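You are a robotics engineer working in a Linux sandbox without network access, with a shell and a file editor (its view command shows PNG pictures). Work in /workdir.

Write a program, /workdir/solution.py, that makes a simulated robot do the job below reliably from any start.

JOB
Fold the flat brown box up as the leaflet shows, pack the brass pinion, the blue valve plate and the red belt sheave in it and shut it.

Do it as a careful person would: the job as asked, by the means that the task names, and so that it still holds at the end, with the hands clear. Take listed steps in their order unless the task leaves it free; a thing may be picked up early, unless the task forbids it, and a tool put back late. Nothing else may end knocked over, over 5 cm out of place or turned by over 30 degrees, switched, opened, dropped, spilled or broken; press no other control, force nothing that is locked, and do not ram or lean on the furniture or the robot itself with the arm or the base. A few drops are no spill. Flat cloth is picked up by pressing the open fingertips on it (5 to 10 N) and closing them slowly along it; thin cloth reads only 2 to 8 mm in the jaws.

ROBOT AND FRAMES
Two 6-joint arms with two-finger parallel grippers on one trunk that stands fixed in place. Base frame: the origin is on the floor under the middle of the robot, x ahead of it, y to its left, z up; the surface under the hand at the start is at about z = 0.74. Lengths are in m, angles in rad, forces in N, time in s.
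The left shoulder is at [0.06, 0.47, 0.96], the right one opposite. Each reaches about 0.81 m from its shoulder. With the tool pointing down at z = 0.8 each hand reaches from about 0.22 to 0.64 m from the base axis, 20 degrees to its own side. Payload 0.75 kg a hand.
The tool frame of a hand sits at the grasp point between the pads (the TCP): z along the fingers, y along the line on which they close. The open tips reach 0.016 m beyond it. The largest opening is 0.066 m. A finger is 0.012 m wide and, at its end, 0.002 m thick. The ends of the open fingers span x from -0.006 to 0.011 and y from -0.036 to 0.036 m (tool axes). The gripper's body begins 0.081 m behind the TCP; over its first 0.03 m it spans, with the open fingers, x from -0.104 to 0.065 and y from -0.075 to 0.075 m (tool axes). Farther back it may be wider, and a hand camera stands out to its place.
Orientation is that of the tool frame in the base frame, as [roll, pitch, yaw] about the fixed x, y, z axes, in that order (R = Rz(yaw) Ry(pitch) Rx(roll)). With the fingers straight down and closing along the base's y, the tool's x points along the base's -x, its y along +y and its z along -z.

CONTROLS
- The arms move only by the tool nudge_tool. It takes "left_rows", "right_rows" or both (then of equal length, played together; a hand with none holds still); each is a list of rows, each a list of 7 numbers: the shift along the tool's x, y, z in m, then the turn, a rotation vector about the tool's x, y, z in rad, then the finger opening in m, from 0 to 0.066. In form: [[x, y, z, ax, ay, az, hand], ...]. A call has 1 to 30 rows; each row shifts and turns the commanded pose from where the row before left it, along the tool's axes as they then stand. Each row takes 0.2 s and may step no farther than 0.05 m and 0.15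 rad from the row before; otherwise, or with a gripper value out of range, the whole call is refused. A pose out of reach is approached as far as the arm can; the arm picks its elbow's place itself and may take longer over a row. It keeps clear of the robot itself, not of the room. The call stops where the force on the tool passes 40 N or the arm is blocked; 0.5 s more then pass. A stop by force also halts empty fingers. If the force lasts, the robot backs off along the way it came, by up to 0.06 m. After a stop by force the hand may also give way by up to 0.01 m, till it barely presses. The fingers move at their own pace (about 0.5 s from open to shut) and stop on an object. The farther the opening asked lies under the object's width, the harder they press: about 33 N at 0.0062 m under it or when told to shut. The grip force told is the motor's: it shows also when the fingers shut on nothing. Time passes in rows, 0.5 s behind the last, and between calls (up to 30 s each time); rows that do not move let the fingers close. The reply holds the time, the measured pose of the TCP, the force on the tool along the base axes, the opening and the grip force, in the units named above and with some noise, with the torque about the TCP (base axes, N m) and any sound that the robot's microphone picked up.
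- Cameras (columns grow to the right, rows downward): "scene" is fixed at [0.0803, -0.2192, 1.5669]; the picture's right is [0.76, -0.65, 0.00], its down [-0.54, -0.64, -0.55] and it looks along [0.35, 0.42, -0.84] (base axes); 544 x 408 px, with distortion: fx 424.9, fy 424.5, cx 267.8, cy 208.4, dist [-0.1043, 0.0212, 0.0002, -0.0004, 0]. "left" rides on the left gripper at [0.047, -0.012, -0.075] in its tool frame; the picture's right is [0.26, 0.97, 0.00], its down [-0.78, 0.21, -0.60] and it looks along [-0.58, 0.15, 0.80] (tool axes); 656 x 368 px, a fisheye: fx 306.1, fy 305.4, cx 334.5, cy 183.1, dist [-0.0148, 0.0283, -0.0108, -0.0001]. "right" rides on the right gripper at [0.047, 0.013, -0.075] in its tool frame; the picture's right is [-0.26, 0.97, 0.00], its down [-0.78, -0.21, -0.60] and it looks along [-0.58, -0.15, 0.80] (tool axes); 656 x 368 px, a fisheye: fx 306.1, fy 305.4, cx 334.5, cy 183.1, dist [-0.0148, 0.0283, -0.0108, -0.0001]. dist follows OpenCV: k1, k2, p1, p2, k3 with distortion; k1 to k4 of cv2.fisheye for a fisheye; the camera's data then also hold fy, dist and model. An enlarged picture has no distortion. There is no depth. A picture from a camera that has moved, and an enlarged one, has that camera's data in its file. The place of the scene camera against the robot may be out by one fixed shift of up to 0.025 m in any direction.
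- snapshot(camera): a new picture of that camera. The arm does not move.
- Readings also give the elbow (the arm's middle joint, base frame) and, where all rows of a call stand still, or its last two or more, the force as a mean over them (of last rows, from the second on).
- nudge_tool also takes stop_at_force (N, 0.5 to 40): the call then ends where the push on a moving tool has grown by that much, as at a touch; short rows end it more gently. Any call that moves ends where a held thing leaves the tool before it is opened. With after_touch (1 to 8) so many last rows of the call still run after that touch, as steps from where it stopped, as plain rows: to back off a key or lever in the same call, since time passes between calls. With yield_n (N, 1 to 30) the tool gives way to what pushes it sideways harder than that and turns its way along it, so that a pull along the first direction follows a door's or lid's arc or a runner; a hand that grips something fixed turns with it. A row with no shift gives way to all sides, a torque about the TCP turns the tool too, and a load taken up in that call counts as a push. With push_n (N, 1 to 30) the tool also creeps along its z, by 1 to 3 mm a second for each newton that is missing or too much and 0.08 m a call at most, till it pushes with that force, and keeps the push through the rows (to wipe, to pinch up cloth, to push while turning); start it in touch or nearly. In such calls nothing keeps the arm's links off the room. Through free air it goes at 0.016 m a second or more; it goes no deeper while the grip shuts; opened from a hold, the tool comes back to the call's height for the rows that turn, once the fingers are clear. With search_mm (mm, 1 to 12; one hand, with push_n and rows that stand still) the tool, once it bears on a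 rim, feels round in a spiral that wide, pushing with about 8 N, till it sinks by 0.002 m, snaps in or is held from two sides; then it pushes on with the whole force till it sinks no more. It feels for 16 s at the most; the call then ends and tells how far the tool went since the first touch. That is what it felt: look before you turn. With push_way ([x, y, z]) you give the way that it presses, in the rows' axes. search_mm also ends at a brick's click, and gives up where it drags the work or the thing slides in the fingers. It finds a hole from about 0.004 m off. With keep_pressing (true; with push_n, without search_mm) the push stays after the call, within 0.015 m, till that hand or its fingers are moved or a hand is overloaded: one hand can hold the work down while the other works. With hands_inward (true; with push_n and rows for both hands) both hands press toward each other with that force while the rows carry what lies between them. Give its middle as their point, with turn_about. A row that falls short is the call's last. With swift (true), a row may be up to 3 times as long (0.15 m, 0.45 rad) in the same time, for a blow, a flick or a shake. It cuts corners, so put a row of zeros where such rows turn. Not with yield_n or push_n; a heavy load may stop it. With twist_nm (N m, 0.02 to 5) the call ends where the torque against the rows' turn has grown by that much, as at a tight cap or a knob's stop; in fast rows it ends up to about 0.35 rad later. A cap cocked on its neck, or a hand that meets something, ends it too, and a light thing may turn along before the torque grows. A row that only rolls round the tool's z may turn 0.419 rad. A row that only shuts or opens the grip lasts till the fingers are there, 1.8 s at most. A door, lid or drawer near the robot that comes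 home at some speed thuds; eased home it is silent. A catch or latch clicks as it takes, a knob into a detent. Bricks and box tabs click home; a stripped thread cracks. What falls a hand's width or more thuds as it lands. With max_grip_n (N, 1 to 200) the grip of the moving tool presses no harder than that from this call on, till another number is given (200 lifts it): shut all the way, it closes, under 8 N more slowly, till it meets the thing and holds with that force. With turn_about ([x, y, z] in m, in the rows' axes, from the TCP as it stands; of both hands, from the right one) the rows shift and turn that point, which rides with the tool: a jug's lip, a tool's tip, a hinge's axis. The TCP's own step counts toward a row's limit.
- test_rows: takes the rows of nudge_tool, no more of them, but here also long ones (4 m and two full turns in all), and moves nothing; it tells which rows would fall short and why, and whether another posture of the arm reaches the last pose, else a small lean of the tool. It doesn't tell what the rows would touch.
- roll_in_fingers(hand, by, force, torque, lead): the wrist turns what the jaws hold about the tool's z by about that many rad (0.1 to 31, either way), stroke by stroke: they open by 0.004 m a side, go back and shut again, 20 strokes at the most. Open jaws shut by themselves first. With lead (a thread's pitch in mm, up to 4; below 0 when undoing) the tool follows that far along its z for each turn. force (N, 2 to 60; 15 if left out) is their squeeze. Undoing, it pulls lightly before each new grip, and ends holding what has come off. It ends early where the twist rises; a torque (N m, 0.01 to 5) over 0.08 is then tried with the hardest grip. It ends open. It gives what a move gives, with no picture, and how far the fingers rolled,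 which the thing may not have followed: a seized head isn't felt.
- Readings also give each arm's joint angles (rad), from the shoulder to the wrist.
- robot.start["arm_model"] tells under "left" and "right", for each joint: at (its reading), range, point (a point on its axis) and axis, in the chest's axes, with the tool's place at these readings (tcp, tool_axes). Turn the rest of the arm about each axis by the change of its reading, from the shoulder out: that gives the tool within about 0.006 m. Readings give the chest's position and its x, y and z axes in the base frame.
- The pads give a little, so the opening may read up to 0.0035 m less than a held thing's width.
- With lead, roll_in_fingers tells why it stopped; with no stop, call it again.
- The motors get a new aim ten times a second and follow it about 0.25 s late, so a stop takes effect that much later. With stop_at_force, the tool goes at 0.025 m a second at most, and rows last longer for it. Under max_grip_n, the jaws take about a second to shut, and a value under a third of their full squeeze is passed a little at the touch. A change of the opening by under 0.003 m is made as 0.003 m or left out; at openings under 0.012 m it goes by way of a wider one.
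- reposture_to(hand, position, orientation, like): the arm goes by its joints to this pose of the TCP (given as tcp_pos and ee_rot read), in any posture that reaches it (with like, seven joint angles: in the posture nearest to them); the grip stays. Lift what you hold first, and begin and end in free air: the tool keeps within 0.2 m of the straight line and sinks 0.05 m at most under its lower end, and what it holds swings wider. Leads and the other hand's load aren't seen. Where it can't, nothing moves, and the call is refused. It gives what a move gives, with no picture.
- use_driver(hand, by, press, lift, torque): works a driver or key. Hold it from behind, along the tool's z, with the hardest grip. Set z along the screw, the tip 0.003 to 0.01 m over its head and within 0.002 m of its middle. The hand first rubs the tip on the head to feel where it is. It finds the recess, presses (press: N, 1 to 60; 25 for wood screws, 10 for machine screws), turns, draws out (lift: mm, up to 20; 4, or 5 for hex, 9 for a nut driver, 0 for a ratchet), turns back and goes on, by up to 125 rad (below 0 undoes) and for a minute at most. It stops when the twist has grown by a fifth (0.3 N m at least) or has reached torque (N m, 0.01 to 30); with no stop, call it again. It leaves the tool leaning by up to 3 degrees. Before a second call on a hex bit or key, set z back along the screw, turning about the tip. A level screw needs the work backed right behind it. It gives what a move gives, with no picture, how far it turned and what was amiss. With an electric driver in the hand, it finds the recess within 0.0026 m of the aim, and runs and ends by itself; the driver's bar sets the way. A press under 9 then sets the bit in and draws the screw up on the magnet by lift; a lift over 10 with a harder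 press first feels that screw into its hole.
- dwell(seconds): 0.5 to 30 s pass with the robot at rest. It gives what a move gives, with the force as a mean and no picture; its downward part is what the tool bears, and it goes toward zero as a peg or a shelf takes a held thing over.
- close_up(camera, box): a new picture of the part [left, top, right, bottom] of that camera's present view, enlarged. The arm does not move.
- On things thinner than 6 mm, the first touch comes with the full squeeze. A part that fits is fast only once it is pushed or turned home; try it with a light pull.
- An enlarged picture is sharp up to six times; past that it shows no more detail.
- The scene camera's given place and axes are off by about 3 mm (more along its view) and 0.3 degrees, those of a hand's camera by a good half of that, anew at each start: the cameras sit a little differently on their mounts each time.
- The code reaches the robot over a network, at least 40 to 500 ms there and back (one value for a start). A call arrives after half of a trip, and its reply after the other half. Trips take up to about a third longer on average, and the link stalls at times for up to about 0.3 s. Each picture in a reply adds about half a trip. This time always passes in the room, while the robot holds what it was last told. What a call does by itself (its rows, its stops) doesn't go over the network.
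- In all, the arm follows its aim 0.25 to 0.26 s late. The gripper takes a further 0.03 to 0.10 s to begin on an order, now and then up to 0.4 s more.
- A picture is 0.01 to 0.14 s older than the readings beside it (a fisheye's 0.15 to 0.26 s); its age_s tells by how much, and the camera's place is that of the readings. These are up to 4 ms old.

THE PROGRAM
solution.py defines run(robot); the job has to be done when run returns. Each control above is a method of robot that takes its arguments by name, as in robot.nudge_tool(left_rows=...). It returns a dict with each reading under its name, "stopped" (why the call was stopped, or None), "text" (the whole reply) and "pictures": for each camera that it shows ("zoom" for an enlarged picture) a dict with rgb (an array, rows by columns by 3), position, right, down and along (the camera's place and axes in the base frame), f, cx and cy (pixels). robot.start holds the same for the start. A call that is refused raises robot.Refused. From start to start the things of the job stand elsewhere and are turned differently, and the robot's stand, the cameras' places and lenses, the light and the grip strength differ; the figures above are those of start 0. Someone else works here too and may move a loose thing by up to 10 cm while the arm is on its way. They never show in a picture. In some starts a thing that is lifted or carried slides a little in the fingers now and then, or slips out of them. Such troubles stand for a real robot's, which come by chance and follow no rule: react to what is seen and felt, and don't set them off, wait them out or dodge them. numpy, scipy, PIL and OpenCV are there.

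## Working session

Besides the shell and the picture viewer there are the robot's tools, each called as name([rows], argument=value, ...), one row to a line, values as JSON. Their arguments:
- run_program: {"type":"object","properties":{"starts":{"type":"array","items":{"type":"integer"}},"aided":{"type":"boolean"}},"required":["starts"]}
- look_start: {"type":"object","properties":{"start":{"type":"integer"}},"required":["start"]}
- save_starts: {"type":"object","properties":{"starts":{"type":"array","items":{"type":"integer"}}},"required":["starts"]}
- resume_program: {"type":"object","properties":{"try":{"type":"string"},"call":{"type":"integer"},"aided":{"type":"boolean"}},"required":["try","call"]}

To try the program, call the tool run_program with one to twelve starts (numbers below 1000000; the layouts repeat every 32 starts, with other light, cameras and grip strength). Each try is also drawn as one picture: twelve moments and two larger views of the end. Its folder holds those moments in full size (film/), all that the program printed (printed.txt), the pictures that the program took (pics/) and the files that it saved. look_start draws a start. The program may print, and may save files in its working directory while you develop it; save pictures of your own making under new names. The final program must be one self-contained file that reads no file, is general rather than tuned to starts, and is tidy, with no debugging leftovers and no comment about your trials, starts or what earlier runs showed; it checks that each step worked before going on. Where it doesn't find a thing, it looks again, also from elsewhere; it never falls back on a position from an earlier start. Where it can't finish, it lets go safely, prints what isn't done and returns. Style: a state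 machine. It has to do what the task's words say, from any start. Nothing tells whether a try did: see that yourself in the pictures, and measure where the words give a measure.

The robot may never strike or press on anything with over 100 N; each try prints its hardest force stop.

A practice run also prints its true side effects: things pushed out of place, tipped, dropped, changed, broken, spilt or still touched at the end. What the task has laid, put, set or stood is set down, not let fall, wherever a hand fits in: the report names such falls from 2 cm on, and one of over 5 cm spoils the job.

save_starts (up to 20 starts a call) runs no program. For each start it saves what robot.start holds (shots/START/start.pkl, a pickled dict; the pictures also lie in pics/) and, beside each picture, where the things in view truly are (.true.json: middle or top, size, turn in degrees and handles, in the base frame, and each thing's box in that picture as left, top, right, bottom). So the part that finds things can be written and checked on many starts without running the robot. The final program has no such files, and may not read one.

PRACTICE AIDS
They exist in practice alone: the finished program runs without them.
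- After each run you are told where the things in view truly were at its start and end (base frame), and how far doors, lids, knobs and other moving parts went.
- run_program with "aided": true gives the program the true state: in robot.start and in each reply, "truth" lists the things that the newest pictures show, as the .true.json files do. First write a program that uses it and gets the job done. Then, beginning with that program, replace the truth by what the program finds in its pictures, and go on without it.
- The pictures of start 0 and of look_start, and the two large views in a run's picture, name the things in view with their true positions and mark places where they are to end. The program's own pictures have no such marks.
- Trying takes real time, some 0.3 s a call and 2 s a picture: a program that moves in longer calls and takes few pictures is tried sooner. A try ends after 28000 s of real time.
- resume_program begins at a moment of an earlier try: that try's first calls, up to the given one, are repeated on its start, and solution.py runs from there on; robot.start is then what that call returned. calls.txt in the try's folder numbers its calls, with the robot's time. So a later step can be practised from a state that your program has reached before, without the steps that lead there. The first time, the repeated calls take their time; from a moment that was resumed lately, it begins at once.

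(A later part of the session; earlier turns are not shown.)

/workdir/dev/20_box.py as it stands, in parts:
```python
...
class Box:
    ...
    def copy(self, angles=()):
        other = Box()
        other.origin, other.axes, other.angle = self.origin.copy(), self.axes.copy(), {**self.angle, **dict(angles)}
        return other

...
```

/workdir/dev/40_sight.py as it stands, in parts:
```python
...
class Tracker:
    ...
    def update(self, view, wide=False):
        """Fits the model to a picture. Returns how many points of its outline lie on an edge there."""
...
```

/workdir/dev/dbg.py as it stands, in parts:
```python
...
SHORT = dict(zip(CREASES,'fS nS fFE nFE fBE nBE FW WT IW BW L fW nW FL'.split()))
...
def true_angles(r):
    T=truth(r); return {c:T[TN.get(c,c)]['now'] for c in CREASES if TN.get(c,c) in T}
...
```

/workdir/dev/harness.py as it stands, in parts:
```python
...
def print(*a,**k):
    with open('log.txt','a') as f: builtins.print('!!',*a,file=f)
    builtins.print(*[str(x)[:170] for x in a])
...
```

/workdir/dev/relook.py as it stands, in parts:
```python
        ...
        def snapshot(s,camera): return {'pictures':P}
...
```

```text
truly, at the start (base frame, m): flat brown box middle [0.42, 0.14, 0.741], turned -23.0 degrees; brass pinion middle [0.602, -0.184, 0.749], turned -65.0 degrees; flat brown box inside top [0.42, 0.141, 0.743], turned -23.0 degrees; blue valve plate middle [0.392, -0.085, 0.749], turned 43.0 degrees; red belt sheave middle [0.52, -0.142, 0.749], turned 5.0 degrees; flat brown box left side middle [0.315, 0.185, 0.741], turned to 0.0 degrees (shut 90.0, open 0.0); flat brown box front wall middle [0.38, 0.048, 0.741], turned to -0.0 degrees (shut 90.0, open 0.0); flat brown box back wall middle [0.459, 0.231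, 0.741], turned to -0.0 degrees (shut 90.0, open 0.0); flat brown box wall top middle [0.37, 0.025, 0.741], turned to -0.0 degrees (shut 90.0, open 0.0); flat brown box left front ear middle [0.275, 0.091, 0.741], turned to -0.0 degrees (shut 90.0, open 0.0); flat brown box left back ear middle [0.354, 0.275, 0.741], turned to 0.0 degrees (shut 90.0, open 0.0); flat brown box right side middle [0.525, 0.095, 0.741], turned to 0.0 degrees (shut 90.0, open 0.0); flat brown box inner wall middle [0.36, 0.001, 0.741], turned to 0.0 degrees (shut 90.0, open 0.0); flat brown box right front ear middle [0.484, 0.001, 0.741], turned to -0.0 degrees (shut 90.0, open 0.0); flat brown box right back ear middle [0.563, 0.185, 0.741], turned to 0.0 degrees (shut 90.0, open 0.0); flat brown box lid middle [0.496, 0.317, 0.741], turned to 0.0 degrees (shut 90.0, open 0.0)
truly, at the end (base frame, m): flat brown box middle [0.394, -0.016, 0.741], turned -1.0 degrees; flat brown box wall top middle [0.393, -0.09, 0.787], turned to 88.1 degrees (shut 90.0, open 0.0); flat brown box front wall middle [0.392, -0.093, 0.764], turned to 89.3 degrees (shut 90.0, open 0.0); flat brown box lid flap middle [0.393, -0.082, 0.768], turned to 86.6 degrees (shut 90.0, open 0.0); flat brown box inner wall middle [0.393, -0.086, 0.765], turned to 91.0 degrees (shut 90.0, open 0.0); flat brown box lid middle [0.394, -0.009, 0.786], turned to 92.9 degrees (shut 90.0, open 0.0); flat brown box left lid wing middle [0.307, -0.011, 0.769], turned to 92.4 degrees (shut 90.0, open 0.0); flat brown box left side middle [0.302, -0.015, 0.764], turned to 89.4 degrees (shut 90.0, open 0.0); flat brown box right side middle [0.485, -0.018, 0.764], turned to 91.1 degrees (shut 90.0, open 0.0); flat brown box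 back wall middle [0.395, 0.061, 0.764], turned to 87.2 degrees (shut 90.0, open 0.0); leaflet middle [0.757, 0.241, 0.873], turned -93.0 degrees
truly, parts that move: flat brown box left side turns from 90 (shut) to 0 (open) degrees: 0 at the start, 0 to 148.2 on the way, 89.4 at the end; flat brown box front wall turns from 90 (shut) to 0 (open) degrees: -0 at the start, -0 to 90.7 on the way, 89.3 at the end; flat brown box back wall turns from 90 (shut) to 0 (open) degrees: -0 at the start, -0.2 to 90.6 on the way, 87.2 at the end; flat brown box wall top turns from 90 (shut) to 0 (open) degrees: -0 at the start, -0.1 to 97.9 on the way, 88.1 at the end; flat brown box left front ear turns from 90 (shut) to 0 (open) degrees: -0 at the start, -34.1 to 140.1 on the way, 89.6 at the end; flat brown box left back ear turns from 90 (shut) to 0 (open) degrees: 0 at the start, -34 to 131.7 on the way, 89.3 at the end; flat brown box right side turns from 90 (shut) to 0 (open) degrees: 0 at the start, 0 to 148.9 on the way, 91.1 at the end; flat brown box inner wall turns from 90 (shut) to 0 (open) degrees: 0 at the start, 0 to 103.8 on the way, 91 at the end
The box is folded, packed and shut.

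start 220: the program ran to its end; ended at 664 s after 334 calls; force stops 0; side effects: none; picture: runs/133_start220/film.png
truly, at the start (base frame, m): flat brown box middle [0.35, 0.123, 0.741], turned 67.0 degrees; brass pinion middle [0.417, -0.076, 0.749], turned 12.0 degrees; flat brown box inside top [0.348, 0.123, 0.743], turned 67.0 degrees; blue valve plate middle [0.598, -0.049, 0.749], turned -155.0 degrees; red belt sheave middle [0.607, -0.206, 0.749], turned 172.0 degrees; flat brown box right side middle [0.394, 0.228, 0.741], turned to 0.0 degrees (shut 90.0, open 0.0); flat brown box front wall middle [0.441, 0.084, 0.741], turned to -0.0 degrees (shut 90.0, open 0.0); flat brown box right front ear middle [0.488, 0.188, 0.741], turned to -0.0 degrees (shut 90.0, open 0.0); flat brown box back wall middle [0.258, 0.161, 0.741], turned to -0.0 degrees (shut 90.0, open 0.0); flat brown box wall top middle [0.465, 0.074, 0.741], turned to -0.0 degrees (shut 90.0, open 0.0); flat brown box right back ear middle [0.303, 0.266, 0.741], turned to 0.0 degrees (shut 90.0, open 0.0); flat brown box inner wall middle [0.488, 0.064, 0.741], turned to 0.0 degrees (shut 90.0, open 0.0); flat brown box left side middle [0.305, 0.017, 0.741], turned to 0.0 degrees (shut 90.0, open 0.0); flat brown box left front ear middle [0.399, -0.022, 0.741], turned to -0.0 degrees (shut 90.0, open 0.0); flat brown box left back ear middle [0.215, 0.056, 0.741], turned to 0.0 degrees (shut 90.0, open 0.0); flat brown box lid middle [0.171, 0.198, 0.741], turned to -0.0 degrees (shut 90.0, open 0.0)
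truly, at the end (base frame, m): flat brown box middle [0.399, -0.013, 0.741], turned -1.0 degrees; flat brown box wall top middle [0.398, -0.087, 0.787], turned to 90.1 degrees (shut 90.0, open 0.0); flat brown box front wall middle [0.398, -0.09, 0.764], turned to 89.3 degrees (shut 90.0, open 0.0); flat brown box inner wall middle [0.398, -0.083, 0.764], turned to 89.0 degrees (shut 90.0, open 0.0); flat brown box lid flap middle [0.398, -0.079, 0.766], turned to 85.8 degrees (shut 90.0, open 0.0); leaflet middle [0.593, 0.417, 0.873], turned -52.0 degrees; flat brown box lid middle [0.4, -0.006, 0.785], turned to 93.7 degrees (shut 90.0, open 0.0); flat brown box left side middle [0.308, -0.011, 0.764], turned to 89.9 degrees (shut 90.0, open 0.0); flat brown box right lid wing middle [0.485, -0.011, 0.768], turned to 95.2 degrees (shut 90.0, open 0.0); flat brown box right side middle [0.491, -0.015, 0.764], turned to 90.5 degrees (shut 90.0, open 0.0); flat brown box back wall middle [0.401, 0.064, 0.764], turned to 87.3 degrees (shut 90.0, open 0.0)
truly, parts that move: flat brown box right side turns from 90 (shut) to 0 (open) degrees: 0 at the start, 0 to 152 on the way, 90.5 at the end; flat brown box front wall turns from 90 (shut) to 0 (open) degrees: -0 at the start, -0 to 90.7 on the way, 89.3 at the end; flat brown box right front ear turns from 90 (shut) to 0 (open) degrees: -0 at the start, -47.4 to 142.6 on the way, 89.6 at the end; flat brown box back wall turns from 90 (shut) to 0 (open) degrees: -0 at the start, -0.1 to 90.6 on the way, 87.3 at the end; flat brown box wall top turns from 90 (shut) to 0 (open) degrees: -0 at the start, -0.1 to 97.6 on the way, 90.1 at the end; flat brown box right back ear turns from 90 (shut) to 0 (open) degrees: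 0 at the start, -47.3 to 131.3 on the way, 89.4 at the end; flat brown box inner wall turns from 90 (shut) to 0 (open) degrees: 0 at the start, 0 to 104.5 on the way, 89 at the end; flat brown box left side turns from 90 (shut) to 0 (open) degrees: 0 at the start, -0.1 to 148.9 on the way, 89.9 at the end
Carrying the red belt sheave: a move was cut short: stopped in row 8 (right hand): the held thing left the tool; the commanded pose is now the measured one
The box is folded, packed and shut.

start 221: the program ran to its end; ended at 726 s after 358 calls; force stops 0; side effects: none; picture: runs/133_start221/film.png
truly, at the start (base frame, m): flat brown box middle [0.365, 0.299, 0.741], turned 149.0 degrees; brass pinion middle [0.412, -0.15, 0.749], turned -91.0 degrees; flat brown box inside top [0.364, 0.298, 0.743], turned 149.0 degrees; blue valve plate middle [0.326, -0.216, 0.749], turned -103.0 degrees; red belt sheave middle [0.518, 0.007, 0.749], turned 124.0 degrees; flat brown box left lid wing middle [0.353, 0.077, 0.741], turned to 0.0 degrees (shut 90.0, open 0.0); flat brown box back wall middle [0.314, 0.214, 0.741], turned to -0.0 degrees (shut 90.0, open 0.0); flat brown box lid flap middle [0.219, 0.057, 0.741], turned to 0.0 degrees (shut 90.0, open 0.0); flat brown box left back ear middle [0.412, 0.156, 0.741], turned to 0.0 degrees (shut 90.0, open 0.0); flat brown box left side middle [0.463, 0.24, 0.741], turned to 0.0 degrees (shut 90.0, open 0.0); flat brown box lid middle [0.265, 0.134, 0.741], turned to 0.0 degrees (shut 90.0, open 0.0); flat brown box right back ear middle [0.216, 0.273, 0.741], turned to 0.0 degrees (shut 90.0, open 0.0); flat brown box right side middle [0.267, 0.358, 0.741], turned to 0.0 degrees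 (shut 90.0, open 0.0); flat brown box front wall middle [0.416, 0.384, 0.741], turned to -0.0 degrees (shut 90.0, open 0.0); flat brown box left front ear middle [0.515, 0.327, 0.741], turned to -0.0 degrees (shut 90.0, open 0.0); flat brown box right lid wing middle [0.175, 0.185, 0.741], turned to 0.0 degrees (shut 90.0, open 0.0)
truly, at the end (base frame, m): flat brown box middle [0.394, -0.02, 0.741], turned -1.0 degrees; flat brown box wall top middle [0.393, -0.093, 0.787], turned to 88.6 degrees (shut 90.0, open 0.0); flat brown box front wall middle [0.393, -0.097, 0.764], turned to 89.3 degrees (shut 90.0, open 0.0); flat brown box lid flap middle [0.393, -0.085, 0.769], turned to 86.9 degrees (shut 90.0, open 0.0); flat brown box inner wall middle [0.393, -0.089, 0.765], turned to 90.5 degrees (shut 90.0, open 0.0); flat brown box lid middle [0.394, -0.013, 0.787], turned to 92.5 degrees (shut 90.0, open 0.0); flat brown box left lid wing middle [0.309, -0.015, 0.77], turned to 94.8 degrees (shut 90.0, open 0.0); flat brown box left side middle [0.303, -0.019, 0.764], turned to 90.8 degrees (shut 90.0, open 0.0); flat brown box right side middle [0.485, -0.021, 0.764], turned to 91.0 degrees (shut 90.0, open 0.0); flat brown box back wall middle [0.395, 0.058, 0.764], turned to 87.2 degrees (shut 90.0, open 0.0); leaflet middle [0.739, 0.252, 0.873], turned -91.0 degrees
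truly, parts that move: flat brown box left lid wing turns from 90 (shut) to 0 (open) degrees: 0 at the start, -0.1 to 165.3 on the way, 94.8 at the end; flat brown box back wall turns from 90 (shut) to 0 (open) degrees: -0 at the start, -0.1 to 90.6 on the way, 87.2 at the end; flat brown box lid flap turns from 90 (shut) to 0 (open) degrees: 0 at the start, 0 to 99.8 on the way, 86.9 at the end; flat brown box left back ear turns from 90 (shut) to 0 (open) degrees: 0 at the start, -41.9 to 139 on the way, 89.4 at the end; flat brown box left side turns from 90 (shut) to 0 (open) degrees: 0 at the start, -0.1 to 150.1 on the way, 90.8 at the end; flat brown box lid turns from 90 (shut) to 0 (open) degrees: 0 at the start, -0.1 to 92.5 on the way, 92.5 at the end; flat brown box right back ear turns from 90 (shut) to 0 (open) degrees: 0 at the start, -34.1 to 124.1 on the way, 96 at the end; flat brown box right side turns from 90 (shut) to 0 (open) degrees: 0 at the start, -0.1 to 148.4 on the way, 91 at the end
The box is folded, packed and shut.

start 222: the program ran to its end; ended at 609 s after 297 calls; force stops 0; side effects: none; picture: runs/133_start222/film.png
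truly, at the start (base frame, m): flat brown box middle [0.414, 0.029, 0.741], turned -5.0 degrees; brass pinion middle [0.592, -0.093, 0.749], turned 16.0 degrees; flat brown box inside top [0.415, 0.031, 0.743], turned -5.0 degrees; blue valve plate middle [0.381, -0.185, 0.749], turned -104.0 degrees; red belt sheave middle [0.566, -0.175, 0.749], turned -160.0 degrees; flat brown box inner wall middle [0.402, -0.121, 0.741], turned to 0.0 degrees (shut 90.0, open 0.0); flat brown box wall top middle [0.404, -0.095, 0.741], turned to -0.0 degrees (shut 90.0, open 0.0); flat brown box front wall middle [0.406, -0.07, 0.741], turned to -0.0 degrees (shut 90.0, open 0.0); flat brown box left front ear middle [0.292, -0.063, 0.741], turned to -0.0 degrees (shut 90.0, open 0.0); flat brown box left side middle [0.301, 0.039, 0.741], turned to 0.0 degrees (shut 90.0, open 0.0); flat brown box right front ear middle [0.52, -0.081, 0.741], turned to -0.0 degrees (shut 90.0, open 0.0); flat brown box left back ear middle [0.309, 0.137, 0.741], turned to 0.0 degrees (shut 90.0, open 0.0); flat brown box back wall middle [0.423, 0.128, 0.741], turned to -0.0 degrees (shut 90.0, open 0.0); flat brown box left lid wing middle [0.327, 0.233, 0.741], turned to 0.0 degrees (shut 90.0, open 0.0); flat brown box right side middle [0.528, 0.02, 0.741], turned to 0.0 degrees (shut 90.0, open 0.0); flat brown box lid middle [0.43, 0.222, 0.741], turned to 0.0 degrees (shut 90.0, open 0.0)
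truly, at the end (base frame, m): flat brown box middle [0.394, -0.019, 0.741], turned -1.0 degrees; flat brown box wall top middle [0.393, -0.092, 0.787], turned to 88.3 degrees (shut 90.0, open 0.0); flat brown box front wall middle [0.393, -0.095, 0.764], turned to 89.3 degrees (shut 90.0, open 0.0); flat brown box lid flap middle [0.393, -0.084, 0.768], turned to 86.7 degrees (shut 90.0, open 0.0); flat brown box inner wall middle [0.393, -0.088, 0.765], turned to 90.8 degrees (shut 90.0, open 0.0); flat brown box lid middle [0.394, -0.011, 0.787], turned to 92.7 degrees (shut 90.0, open 0.0); flat brown box left lid wing middle [0.307, -0.013, 0.769], turned to 92.1 degrees (shut 90.0, open 0.0); flat brown box left side middle [0.302, -0.017, 0.764], turned to 89.3 degrees (shut 90.0, open 0.0); flat brown box right side middle [0.485, -0.02, 0.764], turned to 89.1 degrees (shut 90.0, open 0.0); flat brown box back wall middle [0.395, 0.059, 0.764], turned to 87.2 degrees (shut 90.0, open 0.0); flat brown box left back ear middle [0.328, 0.056, 0.764], turned to 89.3 degrees (shut 90.0, open 0.0)
truly, parts that move: flat brown box inner wall turns from 90 (shut) to 0 (open) degrees: 0 at the start, 0 to 108.7 on the way, 90.8 at the end; flat brown box wall top turns from 90 (shut) to 0 (open) degrees: -0 at the start, -0.1 to 97.7 on the way, 88.3 at the end; flat brown box front wall turns from 90 (shut) to 0 (open) degrees: -0 at the start, -0 to 90.7 on the way, 89.3 at the end; flat brown box left front ear turns from 90 (shut) to 0 (open) degrees: -0 at the start, -32.8 to 133.1 on the way, 89.6 at the end; flat brown box left side turns from 90 (shut) to 0 (open) degrees: 0 at the start, 0 to 147.9 on the way, 89.3 at the end; flat brown box right front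 ear turns from 90 (shut) to 0 (open) degrees: -0 at the start, -41.4 to 142.6 on the way, 89.6 at the end; flat brown box left back ear turns from 90 (shut) to 0 (open) degrees: 0 at the start, -32.8 to 129.9 on the way, 89.3 at the end; flat brown box back wall turns from 90 (shut) to 0 (open) degrees: -0 at the start, -0.1 to 90.5 on the way, 87.2 at the end
The box is folded, packed and shut.

start 223: the program ran to its end; ended at 637 s after 306 calls; force stops 0; side effects: none; picture: runs/133_start223/film.png
truly, at the start (base frame, m): flat brown box middle [0.404, 0.149, 0.741], turned 20.0 degrees; brass pinion middle [0.512, -0.041, 0.749], turned -102.0 degrees; flat brown box inside top [0.403, 0.151, 0.743], turned 20.0 degrees; blue valve plate middle [0.424, -0.179, 0.749], turned 55.0 degrees; red belt sheave middle [0.394, -0.073, 0.749], turned 77.0 degrees; flat brown box left side middle [0.296, 0.111, 0.741], turned to 0.0 degrees (shut 90.0, open 0.0); flat brown box left back ear middle [0.263, 0.204, 0.741], turned to 0.0 degrees (shut 90.0, open 0.0); flat brown box back wall middle [0.37, 0.243, 0.741], turned to -0.0 degrees (shut 90.0, open 0.0); flat brown box left front ear middle [0.331, 0.015, 0.741], turned to -0.0 degrees (shut 90.0, open 0.0); flat brown box front wall middle [0.437, 0.056, 0.741], turned to -0.0 degrees (shut 90.0, open 0.0); flat brown box wall top middle [0.446, 0.031, 0.741], turned to -0.0 degrees (shut 90.0, open 0.0); flat brown box inner wall middle [0.454, 0.007, 0.741], turned to 0.0 degrees (shut 90.0, open 0.0); flat brown box left lid wing middle [0.239, 0.299, 0.741], turned to 0.0 degrees (shut 90.0, open 0.0); flat brown box right side middle [0.511, 0.188, 0.741], turned to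 0.0 degrees (shut 90.0, open 0.0); flat brown box lid middle [0.338, 0.331, 0.741], turned to -0.0 degrees (shut 90.0, open 0.0); flat brown box right back ear middle [0.478, 0.281, 0.741], turned to 0.0 degrees (shut 90.0, open 0.0)
truly, at the end (base frame, m): flat brown box middle [0.401, -0.017, 0.741], turned -1.0 degrees; flat brown box wall top middle [0.4, -0.091, 0.787], turned to 87.2 degrees (shut 90.0, open 0.0); flat brown box front wall middle [0.4, -0.094, 0.764], turned to 89.3 degrees (shut 90.0, open 0.0); flat brown box inner wall middle [0.4, -0.087, 0.765], turned to 91.9 degrees (shut 90.0, open 0.0); flat brown box lid flap middle [0.4, -0.083, 0.767], turned to 86.5 degrees (shut 90.0, open 0.0); flat brown box lid middle [0.401, -0.01, 0.786], turned to 93.1 degrees (shut 90.0, open 0.0); flat brown box left lid wing middle [0.316, -0.012, 0.769], turned to 97.4 degrees (shut 90.0, open 0.0); flat brown box left side middle [0.309, -0.016, 0.764], turned to 89.3 degrees (shut 90.0, open 0.0); flat brown box right side middle [0.492, -0.019, 0.764], turned to 91.6 degrees (shut 90.0, open 0.0); flat brown box back wall middle [0.402, 0.06, 0.764], turned to 87.3 degrees (shut 90.0, open 0.0); leaflet middle [0.75, 0.195, 0.873], turned -83.0 degrees
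truly, parts that move: flat brown box left side turns from 90 (shut) to 0 (open) degrees: 0 at the start, 0 to 148.4 on the way, 89.3 at the end; flat brown box left back ear turns from 90 (shut) to 0 (open) degrees: 0 at the start, -34.7 to 141.4 on the way, 89.3 at the end; flat brown box back wall turns from 90 (shut) to 0 (open) degrees: -0 at the start, -0.1 to 90.6 on the way, 87.3 at the end; flat brown box left front ear turns from 90 (shut) to 0 (open) degrees: -0 at the start, -34.7 to 132.9 on the way, 89.6 at the end; flat brown box front wall turns from 90 (shut) to 0 (open) degrees: -0 at the start, -0 to 90.7 on the way, 89.3 at the end; flat brown box wall top turns from 90 (shut) to 0 (open) degrees: -0 at the start, -0.1 to 97.8 on the way, 87.2 at the end; flat brown box inner wall turns from 90 (shut) to 0 (open) degrees: 0 at the start, -0.3 to 108.4 on the way, 91.9 at the end; flat brown box left lid wing turns from 90 (shut) to 0 (open) degrees: 0 at the start, 0 to 168.5 on the way, 97.4 at the end
The box is folded, packed and shut.

start 224: the program ran to its end; ended at 615 s after 305 calls; force stops 0; side effects: none; picture: runs/133_start224/film.png
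truly, at the start (base frame, m): flat brown box middle [0.436, 0.18, 0.741], turned 21.0 degrees; brass pinion middle [0.35, -0.042, 0.749], turned -85.0 degrees; flat brown box inside top [0.436, 0.181, 0.743], turned 21.0 degrees; blue valve plate middle [0.382, -0.143, 0.749], turned -67.0 degrees; red belt sheave middle [0.464, -0.098, 0.749], turned -1.0 degrees; flat brown box left front ear middle [0.366, 0.044, 0.741], turned to -0.0 degrees (shut 90.0, open 0.0); flat brown box left back ear middle [0.295, 0.231, 0.741], turned to 0.0 degrees (shut 90.0, open 0.0); flat brown box left side middle [0.33, 0.139, 0.741], turned to 0.0 degrees (shut 90.0, open 0.0); flat brown box back wall middle [0.401, 0.273, 0.741], turned to -0.0 degrees (shut 90.0, open 0.0); flat brown box inner wall middle [0.49, 0.039, 0.741], turned to 0.0 degrees (shut 90.0, open 0.0); flat brown box wall top middle [0.481, 0.063, 0.741], turned to -0.0 degrees (shut 90.0, open 0.0); flat brown box left lid wing middle [0.269, 0.326, 0.741], turned to 0.0 degrees (shut 90.0, open 0.0); flat brown box front wall middle [0.472, 0.087, 0.741], turned to -0.0 degrees (shut 90.0, open 0.0); flat brown box lid middle [0.367, 0.36, 0.741], turned to 0.0 degrees (shut 90.0, open 0.0); flat brown box right back ear middle [0.507, 0.313, 0.741], turned to 0.0 degrees (shut 90.0, open 0.0); flat brown box right side middle [0.543, 0.221, 0.741], turned to 0.0 degrees (shut 90.0, open 0.0)
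truly, at the end (base frame, m): flat brown box wall top middle [0.388, -0.083, 0.787], turned to 90.1 degrees (shut 90.0, open 0.0); flat brown box front wall middle [0.388, -0.086, 0.764], turned to 89.3 degrees (shut 90.0, open 0.0); flat brown box lid flap middle [0.388, -0.075, 0.769], turned to 86.8 degrees (shut 90.0, open 0.0); flat brown box inner wall middle [0.388, -0.079, 0.764], turned to 89.0 degrees (shut 90.0, open 0.0); flat brown box lid middle [0.389, -0.002, 0.787], turned to 92.7 degrees (shut 90.0, open 0.0); flat brown box left lid wing middle [0.302, -0.005, 0.769], turned to 92.0 degrees (shut 90.0, open 0.0); flat brown box left side middle [0.297, -0.009, 0.764], turned to 90.1 degrees (shut 90.0, open 0.0); flat brown box right side middle [0.48, -0.01, 0.764], turned to 90.0 degrees (shut 90.0, open 0.0); flat brown box back wall middle [0.389, 0.068, 0.764], turned to 87.2 degrees (shut 90.0, open 0.0); leaflet middle [0.734, 0.229, 0.873], turned -85.0 degrees
truly, parts that move: flat brown box left front ear turns from 90 (shut) to 0 (open) degrees: -0 at the start, -42 to 142.2 on the way, 89.6 at the end; flat brown box left back ear turns from 90 (shut) to 0 (open) degrees: 0 at the start, -42 to 139.6 on the way, 89.4 at the end; flat brown box left side turns from 90 (shut) to 0 (open) degrees: 0 at the start, 0 to 150.1 on the way, 90.1 at the end; flat brown box back wall turns from 90 (shut) to 0 (open) degrees: -0 at the start, -0.1 to 90.6 on the way, 87.2 at the end; flat brown box inner wall turns from 90 (shut) to 0 (open) degrees: 0 at the start, -0.4 to 106.8 on the way, 89 at the end; flat brown box wall top turns from 90 (shut) to 0 (open) degrees: -0 at the start, -0.1 to 90.7 on the way, 90.1 at the end; flat brown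 box left lid wing turns from 90 (shut) to 0 (open) degrees: 0 at the start, 0 to 160.1 on the way, 92 at the end; flat brown box front wall turns from 90 (shut) to 0 (open) degrees: -0 at the start, -0 to 90.7 on the way, 89.3 at the end
Carrying the blue valve plate: a move was cut short: stopped in row 7 (right hand): the held thing left the tool; the commanded pose is now the measured one
The box is folded, packed and shut.

start 225: the program ran to its end; ended at 585 s after 301 calls; force stops 0; side effects: none; picture: runs/133_start225/film.png
truly, at the start (base frame, m): flat brown box middle [0.405, 0.091, 0.741], turned 22.0 degrees; brass pinion middle [0.319, -0.123, 0.749], turned 133.0 degrees; flat brown box inside top [0.404, 0.093, 0.743], turned 22.0 degrees; blue valve plate middle [0.579, -0.147, 0.749], turned 159.0 degrees; red belt sheave middle [0.48, -0.099, 0.749], turned 8.0 degrees; flat brown box left back ear middle [0.262, 0.139, 0.741], turned to 0.0 degrees (shut 90.0, open 0.0); flat brown box back wall middle [0.367, 0.183, 0.741], turned to -0.0 degrees (shut 90.0, open 0.0); flat brown box left side middle [0.299, 0.048, 0.741], turned to 0.0 degrees (shut 90.0, open 0.0); flat brown box left lid wing middle [0.233, 0.233, 0.741], turned to 0.0 degrees (shut 90.0, open 0.0); flat brown box left front ear middle [0.338, -0.046, 0.741], turned to -0.0 degrees (shut 90.0, open 0.0); flat brown box lid middle [0.331, 0.27, 0.741], turned to -0.0 degrees (shut 90.0, open 0.0); flat brown box inner wall middle [0.462, -0.048, 0.741], turned to 0.0 degrees (shut 90.0, open 0.0); flat brown box wall top middle [0.453, -0.024, 0.741], turned to -0.0 degrees (shut 90.0, open 0.0); flat brown box right back ear middle [0.472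, 0.226, 0.741], turned to 0.0 degrees (shut 90.0, open 0.0); flat brown box front wall middle [0.443, 0.0, 0.741], turned to -0.0 degrees (shut 90.0, open 0.0); flat brown box right side middle [0.51, 0.135, 0.741], turned to 0.0 degrees (shut 90.0, open 0.0)
truly, at the end (base frame, m): flat brown box middle [0.393, -0.008, 0.741], turned 0.0 degrees; flat brown box wall top middle [0.393, -0.082, 0.787], turned to 90.1 degrees (shut 90.0, open 0.0); flat brown box front wall middle [0.393, -0.085, 0.764], turned to 89.3 degrees (shut 90.0, open 0.0); flat brown box inner wall middle [0.393, -0.078, 0.764], turned to 89.0 degrees (shut 90.0, open 0.0); flat brown box lid flap middle [0.393, -0.073, 0.766], turned to 85.9 degrees (shut 90.0, open 0.0); flat brown box left front ear middle [0.331, -0.082, 0.764], turned to 89.6 degrees (shut 90.0, open 0.0); flat brown box lid middle [0.393, -0.001, 0.785], turned to 93.6 degrees (shut 90.0, open 0.0); flat brown box left side middle [0.302, -0.008, 0.764], turned to 90.6 degrees (shut 90.0, open 0.0); flat brown box right side middle [0.485, -0.008, 0.764], turned to 90.9 degrees (shut 90.0, open 0.0); flat brown box back wall middle [0.394, 0.069, 0.764], turned to 87.3 degrees (shut 90.0, open 0.0); leaflet middle [0.769, 0.285, 0.873], turned -100.0 degrees
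truly, parts that move: flat brown box left back ear turns from 90 (shut) to 0 (open) degrees: 0 at the start, -41.4 to 131.4 on the way, 89.4 at the end; flat brown box back wall turns from 90 (shut) to 0 (open) degrees: -0 at the start, -0.1 to 90.6 on the way, 87.3 at the end; flat brown box left side turns from 90 (shut) to 0 (open) degrees: 0 at the start, 0 to 149.9 on the way, 90.6 at the end; flat brown box left lid wing turns from 90 (shut) to 0 (open) degrees: 0 at the start, 0 to 166.3 on the way, 94.7 at the end; flat brown box left front ear turns from 90 (shut) to 0 (open) degrees: -0 at the start, -41.5 to 131.7 on the way, 89.6 at the end; flat brown box lid turns from 90 (shut) to 0 (open) degrees: -0 at the start, -0.1 to 93.6 on the way, 93.6 at the end; flat brown box inner wall turns from 90 (shut) to 0 (open) degrees: 0 at the start, 0 to 108.3 on the way, 89 at the end; flat brown box wall top turns from 90 (shut) to 0 (open) degrees: -0 at the start, -0.1 to 98.4 on the way, 90.1 at the end
The box is folded, packed and shut.

start 226: the program ran to its end; ended at 617 s after 299 calls; force stops 0; side effects: none; picture: runs/133_start226/film.png
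truly, at the start (base frame, m): flat brown box middle [0.41, 0.209, 0.741], turned 17.0 degrees; brass pinion middle [0.513, -0.178, 0.749], turned -158.0 degrees; flat brown box inside top [0.409, 0.21, 0.743], turned 17.0 degrees; blue valve plate middle [0.365, -0.1, 0.749], turned 62.0 degrees; red belt sheave middle [0.365, -0.229, 0.749], turned 7.0 degrees; flat brown box left side middle [0.3, 0.175, 0.741], turned to 0.0 degrees (shut 90.0, open 0.0); flat brown box left front ear middle [0.33, 0.078, 0.741], turned to -0.0 degrees (shut 90.0, open 0.0); flat brown box front wall middle [0.438, 0.114, 0.741], turned to -0.0 degrees (shut 90.0, open 0.0); flat brown box left back ear middle [0.272, 0.27, 0.741], turned to 0.0 degrees (shut 90.0, open 0.0); flat brown box wall top middle [0.446, 0.089, 0.741], turned to -0.0 degrees (shut 90.0, open 0.0); flat brown box inner wall middle [0.453, 0.064, 0.741], turned to 0.0 degrees (shut 90.0, open 0.0); flat brown box back wall middle [0.381, 0.303, 0.741], turned to -0.0 degrees (shut 90.0, open 0.0); flat brown box right side middle [0.519, 0.242, 0.741], turned to 0.0 degrees (shut 90.0, open 0.0); flat brown box left lid wing middle [0.253, 0.366, 0.741], turned to 0.0 degrees (shut 90.0, open 0.0); flat brown box right front ear middle [0.548, 0.144, 0.741], turned to -0.0 degrees (shut 90.0, open 0.0); flat brown box lid middle [0.353, 0.393, 0.741], turned to -0.0 degrees (shut 90.0, open 0.0)
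truly, at the end (base frame, m): flat brown box middle [0.396, -0.014, 0.741], turned 0.0 degrees; flat brown box wall top middle [0.396, -0.087, 0.786], turned to 92.2 degrees (shut 90.0, open 0.0); flat brown box front wall middle [0.396, -0.09, 0.764], turned to 89.4 degrees (shut 90.0, open 0.0); flat brown box lid flap middle [0.396, -0.079, 0.767], turned to 86.4 degrees (shut 90.0, open 0.0); flat brown box inner wall middle [0.396, -0.083, 0.764], turned to 86.9 degrees (shut 90.0, open 0.0); flat brown box lid middle [0.396, -0.007, 0.786], turned to 93.1 degrees (shut 90.0, open 0.0); flat brown box left lid wing middle [0.31, -0.01, 0.769], turned to 94.1 degrees (shut 90.0, open 0.0); flat brown box left side middle [0.305, -0.014, 0.764], turned to 90.2 degrees (shut 90.0, open 0.0); flat brown box right side middle [0.487, -0.013, 0.764], turned to 89.9 degrees (shut 90.0, open 0.0); flat brown box back wall middle [0.396, 0.064, 0.764], turned to 87.2 degrees (shut 90.0, open 0.0)
truly, parts that move: flat brown box left side turns from 90 (shut) to 0 (open) degrees: 0 at the start, 0 to 151.6 on the way, 90.2 at the end; flat brown box left front ear turns from 90 (shut) to 0 (open) degrees: -0 at the start, -46.9 to 134.9 on the way, 89.6 at the end; flat brown box front wall turns from 90 (shut) to 0 (open) degrees: -0 at the start, -0 to 90.6 on the way, 89.4 at the end; flat brown box left back ear turns from 90 (shut) to 0 (open) degrees: 0 at the start, -46.9 to 140.7 on the way, 90.7 at the end; flat brown box wall top turns from 90 (shut) to 0 (open) degrees: -0 at the start, -0.1 to 96.3 on the way, 92.2 at the end; flat brown box inner wall turns from 90 (shut) to 0 (open) degrees: 0 at the start, 0 to 100 on the way, 86.9 at the end; flat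 brown box back wall turns from 90 (shut) to 0 (open) degrees: -0 at the start, -0 to 90.6 on the way, 87.2 at the end; flat brown box right side turns from 90 (shut) to 0 (open) degrees: 0 at the start, 0 to 152.8 on the way, 89.9 at the end
The box is folded, packed and shut.

start 227: the program ran to its end; ended at 661 s after 300 calls; force stops 0; side effects: none; picture: runs/133_start227/film.png
truly, at the start (base frame, m): flat brown box middle [0.469, 0.159, 0.741], turned 10.0 degrees; brass pinion middle [0.262, -0.136, 0.749], turned -81.0 degrees; flat brown box inside top [0.469, 0.161, 0.743], turned 10.0 degrees; blue valve plate middle [0.344, -0.115, 0.749], turned -79.0 degrees; red belt sheave middle [0.568, -0.132, 0.749], turned -56.0 degrees; flat brown box left side middle [0.357, 0.138, 0.741], turned to 0.0 degrees (shut 90.0, open 0.0); flat brown box left back ear middle [0.339, 0.235, 0.741], turned to 0.0 degrees (shut 90.0, open 0.0); flat brown box left front ear middle [0.375, 0.038, 0.741], turned to -0.0 degrees (shut 90.0, open 0.0); flat brown box back wall middle [0.451, 0.257, 0.741], turned to -0.0 degrees (shut 90.0, open 0.0); flat brown box left lid wing middle [0.331, 0.333, 0.741], turned to 0.0 degrees (shut 90.0, open 0.0); flat brown box front wall middle [0.487, 0.061, 0.741], turned to -0.0 degrees (shut 90.0, open 0.0); flat brown box wall top middle [0.492, 0.036, 0.741], turned to -0.0 degrees (shut 90.0, open 0.0); flat brown box inner wall middle [0.496, 0.011, 0.741], turned to 0.0 degrees (shut 90.0, open 0.0); flat brown box lid middle [0.434, 0.349, 0.741], turned to 0.0 degrees (shut 90.0, open 0.0); flat brown box right side middle [0.581, 0.18, 0.741], turned to 0.0 degrees (shut 90.0,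 open 0.0); flat brown box right back ear middle [0.563, 0.277, 0.741], turned to 0.0 degrees (shut 90.0, open 0.0)
truly, at the end (base frame, m): flat brown box wall top middle [0.403, -0.089, 0.787], turned to 86.2 degrees (shut 90.0, open 0.0); flat brown box front wall middle [0.403, -0.092, 0.764], turned to 89.3 degrees (shut 90.0, open 0.0); flat brown box lid flap middle [0.403, -0.08, 0.768], turned to 86.7 degrees (shut 90.0, open 0.0); flat brown box inner wall middle [0.403, -0.085, 0.765], turned to 92.8 degrees (shut 90.0, open 0.0); flat brown box lid middle [0.404, -0.008, 0.786], turned to 92.8 degrees (shut 90.0, open 0.0); flat brown box left lid wing middle [0.318, -0.01, 0.769], turned to 93.7 degrees (shut 90.0, open 0.0); flat brown box left side middle [0.312, -0.014, 0.764], turned to 89.1 degrees (shut 90.0, open 0.0); flat brown box right side middle [0.496, -0.016, 0.764], turned to 89.1 degrees (shut 90.0, open 0.0); flat brown box back wall middle [0.405, 0.063, 0.764], turned to 87.2 degrees (shut 90.0, open 0.0); flat brown box left back ear middle [0.338, 0.059, 0.764], turned to 89.4 degrees (shut 90.0, open 0.0); leaflet middle [0.773, 0.132, 0.873], turned -94.0 degrees
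truly, parts that move: flat brown box left side turns from 90 (shut) to 0 (open) degrees: 0 at the start, 0 to 147.2 on the way, 89.1 at the end; flat brown box left back ear turns from 90 (shut) to 0 (open) degrees: 0 at the start, -29.4 to 139.5 on the way, 89.4 at the end; flat brown box left front ear turns from 90 (shut) to 0 (open) degrees: -0 at the start, -29.5 to 134.7 on the way, 89.6 at the end; flat brown box back wall turns from 90 (shut) to 0 (open) degrees: -0 at the start, -0.1 to 90.5 on the way, 87.2 at the end; flat brown box left lid wing turns from 90 (shut) to 0 (open) degrees: 0 at the start, 0 to 163.1 on the way, 93.7 at the end; flat brown box front wall turns from 90 (shut) to 0 (open) degrees: -0 at the start, -0 to 90.8 on the way, 89.3 at the end; flat brown box wall top turns from 90 (shut) to 0 (open) degrees: -0 at the start, -0.1 to 97.4 on the way, 86.2 at the end; flat brown box inner wall turns from 90 (shut) to 0 (open) degrees: 0 at the start, -0.4 to 99.9 on the way, 92.8 at the end
The box is folded, packed and shut.
```

View /workdir/runs/133_start218/film.png

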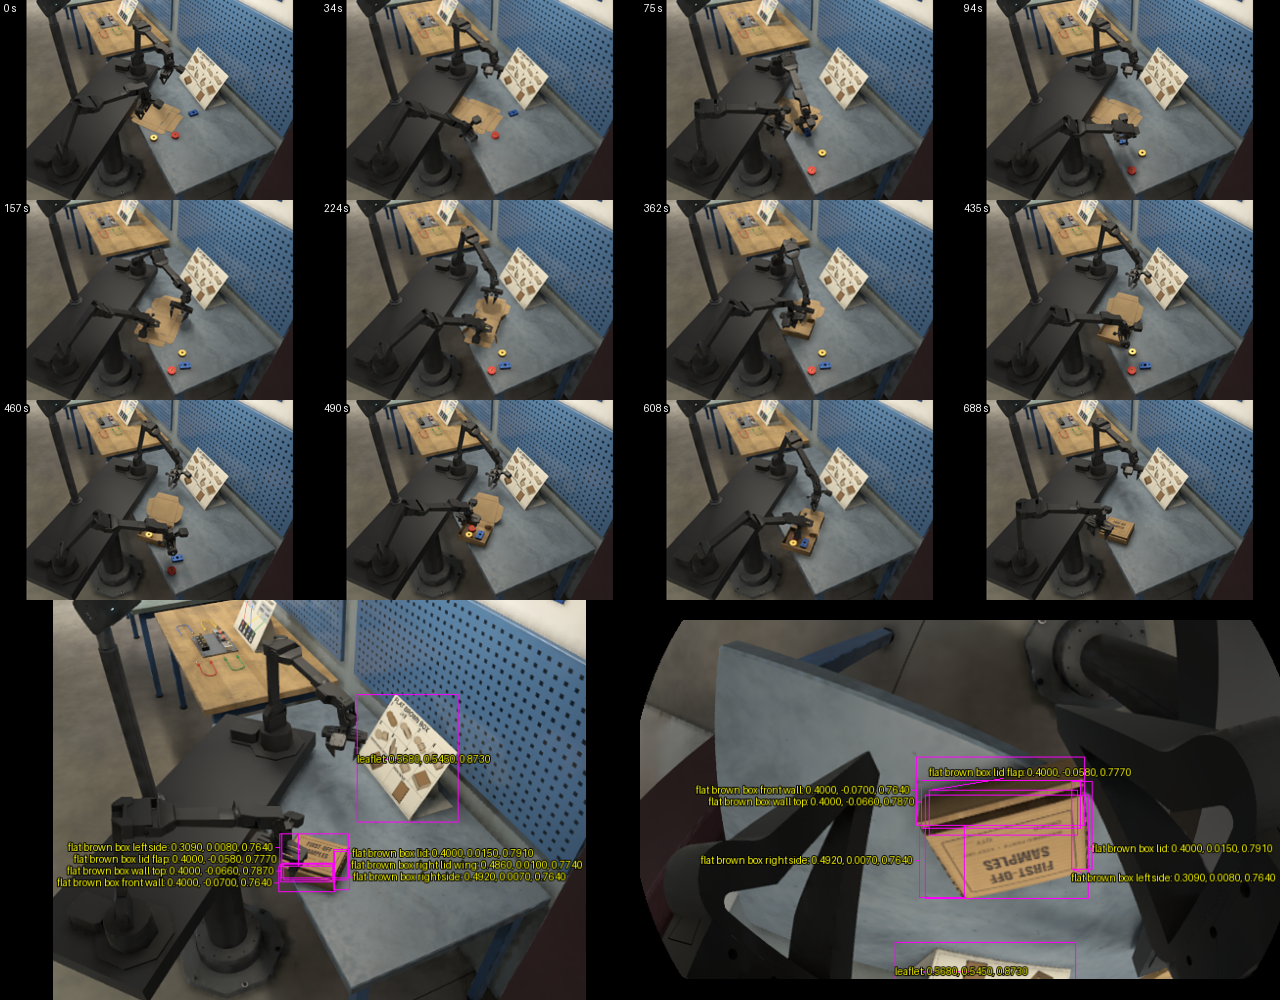

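```bash
cd /workdir && ls runs/133_start218 runs/133_start218/film; ls runs/133_start218/pics | tail -12; tail -32 runs/133_start218/calls.txt | cut -c1-200
```

```text
runs/133_start218:
calls.txt
film
film.png
pics
printed.txt
solution.py

runs/133_start218/film:
00_0s.png
01_34s.png
02_75s.png
03_94s.png
04_157s.png
05_224s.png
06_362s.png
07_435s.png
08_460s.png
09_490s.png
10_608s.png
11_688s.png
389_zoom.json
389_zoom.png
390_left.json
390_left.png
391_right.json
391_right.png
397_zoom.json
397_zoom.png
398_left.json
398_left.png
399_right.json
399_right.png
329 619.2 s snapshot
330 624.8 s nudge_tool
331 630.4 s nudge_tool
332 630.5 s close_up
333 630.6 s snapshot
334 630.7 s snapshot
335 635.8 s nudge_tool
336 635.8 s close_up
337 635.9 s snapshot
338 636.0 s snapshot
339 639.4 s nudge_tool
340 643.6 s nudge_tool
341 643.7 s close_up
342 643.8 s snapshot
343 643.9 s snapshot
344 649.3 s nudge_tool
345 649.4 s close_up
346 649.5 s snapshot
347 649.6 s snapshot
348 656.7 s nudge_tool
349 663.2 s nudge_tool
350 667.6 s nudge_tool
351 667.7 s close_up
352 667.8 s snapshot
353 667.9 s snapshot
354 674.8 s nudge_tool
355 680.4 s nudge_tool
356 687.0 s nudge_tool
357 688.0 s nudge_tool
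358 688.0 s close_up
359 688.1 s snapshot
360 688.2 s snapshot
```

```bash
cd /workdir && python3 - <<'E'
import glob,cv2,numpy as np
ims=[]
for s in range(216,228):
    f=sorted(glob.glob(f'runs/133_start{s}/pics/*_right.png'))[-1]
    im=cv2.imread(f)[90:330,250:570].copy(); cv2.putText(im,str(s),(5,20),0,0.7,(0,255,255),2); ims.append(im)
cv2.imwrite('/tmp/m.png',np.vstack([np.hstack(ims[i:i+4]) for i in (0,4,8)]))
a=[cv2.imread(f'runs/133_start218/pics/397_zoom.png'),cv2.imread(sorted(glob.glob('runs/133_start220/pics/*_zoom.png'))[-1])]
cv2.imwrite('/tmp/m2.png',np.hstack(a))
E
```

```text
(no output)
```

View /tmp/m.png

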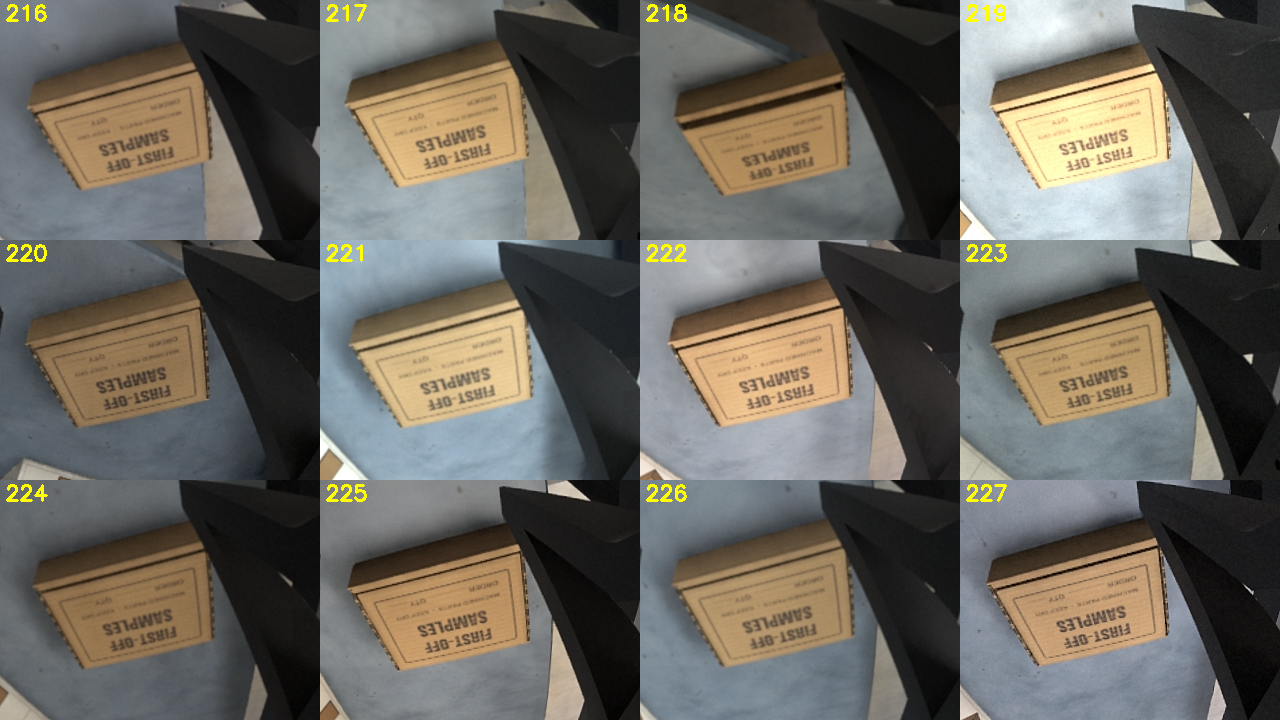

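View /tmp/m2.png

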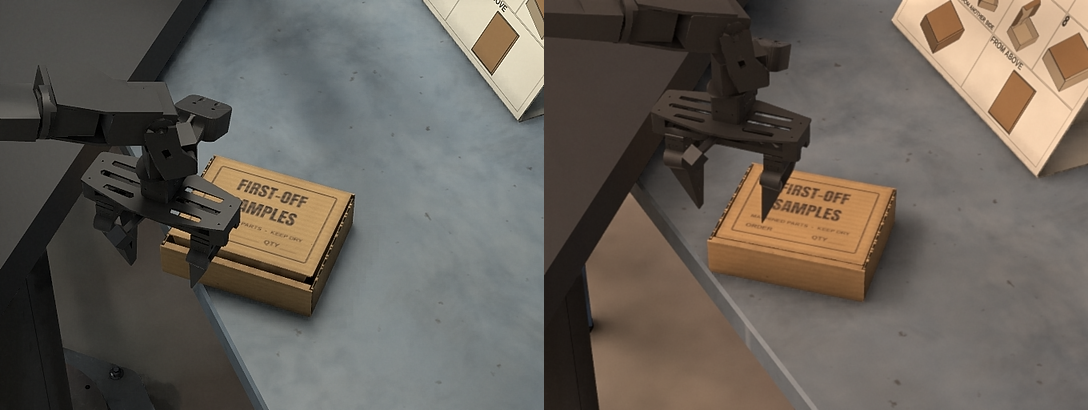

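```bash
cd /workdir && sed -n 1,40p dev/dbg.py; grep -n '#dev' dev/70_lid.py; dev/mk <<'E'
def run(robot):
    def show(tag):
        A={}
        for c in ('scene','right','left'):
            r=robot.snapshot(camera=c); A.update(true_angles(r))
        builtins.print(tag,{SHORT[c]:round(a,1) for c,a in A.items()})
    s=robot.start; builtins.print(s['right_tcp_pos'],s['right_ee_rot'],s['right_contact_force'],s['right_gripper_width'],s['left_tcp_pos'],s['left_contact_force'])
    show('pressed')
    g=s['right_gripper_width']
    robot.nudge_tool(left_rows=[[0,0,-0.015,0,0,0,0]]*2); show('left off')
    robot.nudge_tool(right_rows=[[0,0,-0.015,0,0,0,g]]*3); show('right off')
    robot.dwell(seconds=3); show('3s')
    robot.dwell(seconds=20); show('23s')
E
```

```text
import pickle
np.set_printoptions(precision=3, suppress=True, linewidth=200)
TN = {'far side':'right side','near side':'left side','far front ear':'right front ear','near front ear':'left front ear','far back ear':'right back ear','near back ear':'left back ear','far wing':'right lid wing','near wing':'left lid wing','flap':'lid flap'}
SHORT = dict(zip(CREASES,'fS nS fFE nFE fBE nBE FW WT IW BW L fW nW FL'.split()))
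def truth(r): return {t['name'].replace('flat brown box ',''):t for t in r.get('truth',[])}
def true_angles(r):
    T=truth(r); return {c:T[TN.get(c,c)]['now'] for c in CREASES if TN.get(c,c) in T}
def tline(r,all=False):
    B=truth(r).get('flat brown box',{})
    return f"t={r['clock']:.0f} {B.get('centre')} y{B.get('yaw')} t{B.get('tilt')} "+' '.join(f"{SHORT[c]}={a:.0f}" for c,a in true_angles(r).items() if all or abs(a)>=0.5)
def draw(tr,view,name=None):
    im=np.ascontiguousarray(view.picture['rgb']).copy(); im=cv2.resize(im,None,fx=2,fy=2,interpolation=cv2.INTER_CUBIC)
    _,_,px,_,_=tr.outline(view)
    for p in px: cv2.circle(im,tuple(np.int32(np.clip((p*2+0.5)*4,-1e5,1e5))),4,(255,0,0),-1,cv2.LINE_AA,2)
    if name: cv2.imwrite(name,im[...,::-1])
    return im
34:            self.probe('wall')  #dev
72:        self.probe('under')  #dev
78:            if len(arm.steps) > 3: self.probe(f'sw {slope:.0f}x')  #dev
92:        self.probe('top')  #dev
113:        self.probe('laid')  #dev
144:        self.probe('swend')  #dev
148:        self.probe('swshut')  #dev
161:        self.probe('swung')  #dev
178:        self.probe('taken')  #dev
184:        self.probe('stop')  #dev
188:        self.probe('bent')  #dev
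192:        self.probe('in')  #dev
197:        self.probe('free')  #dev
203:            self.probe('down')  #dev
224:        self.note('shut', np.round(scores - scores.max()))  #dev
```

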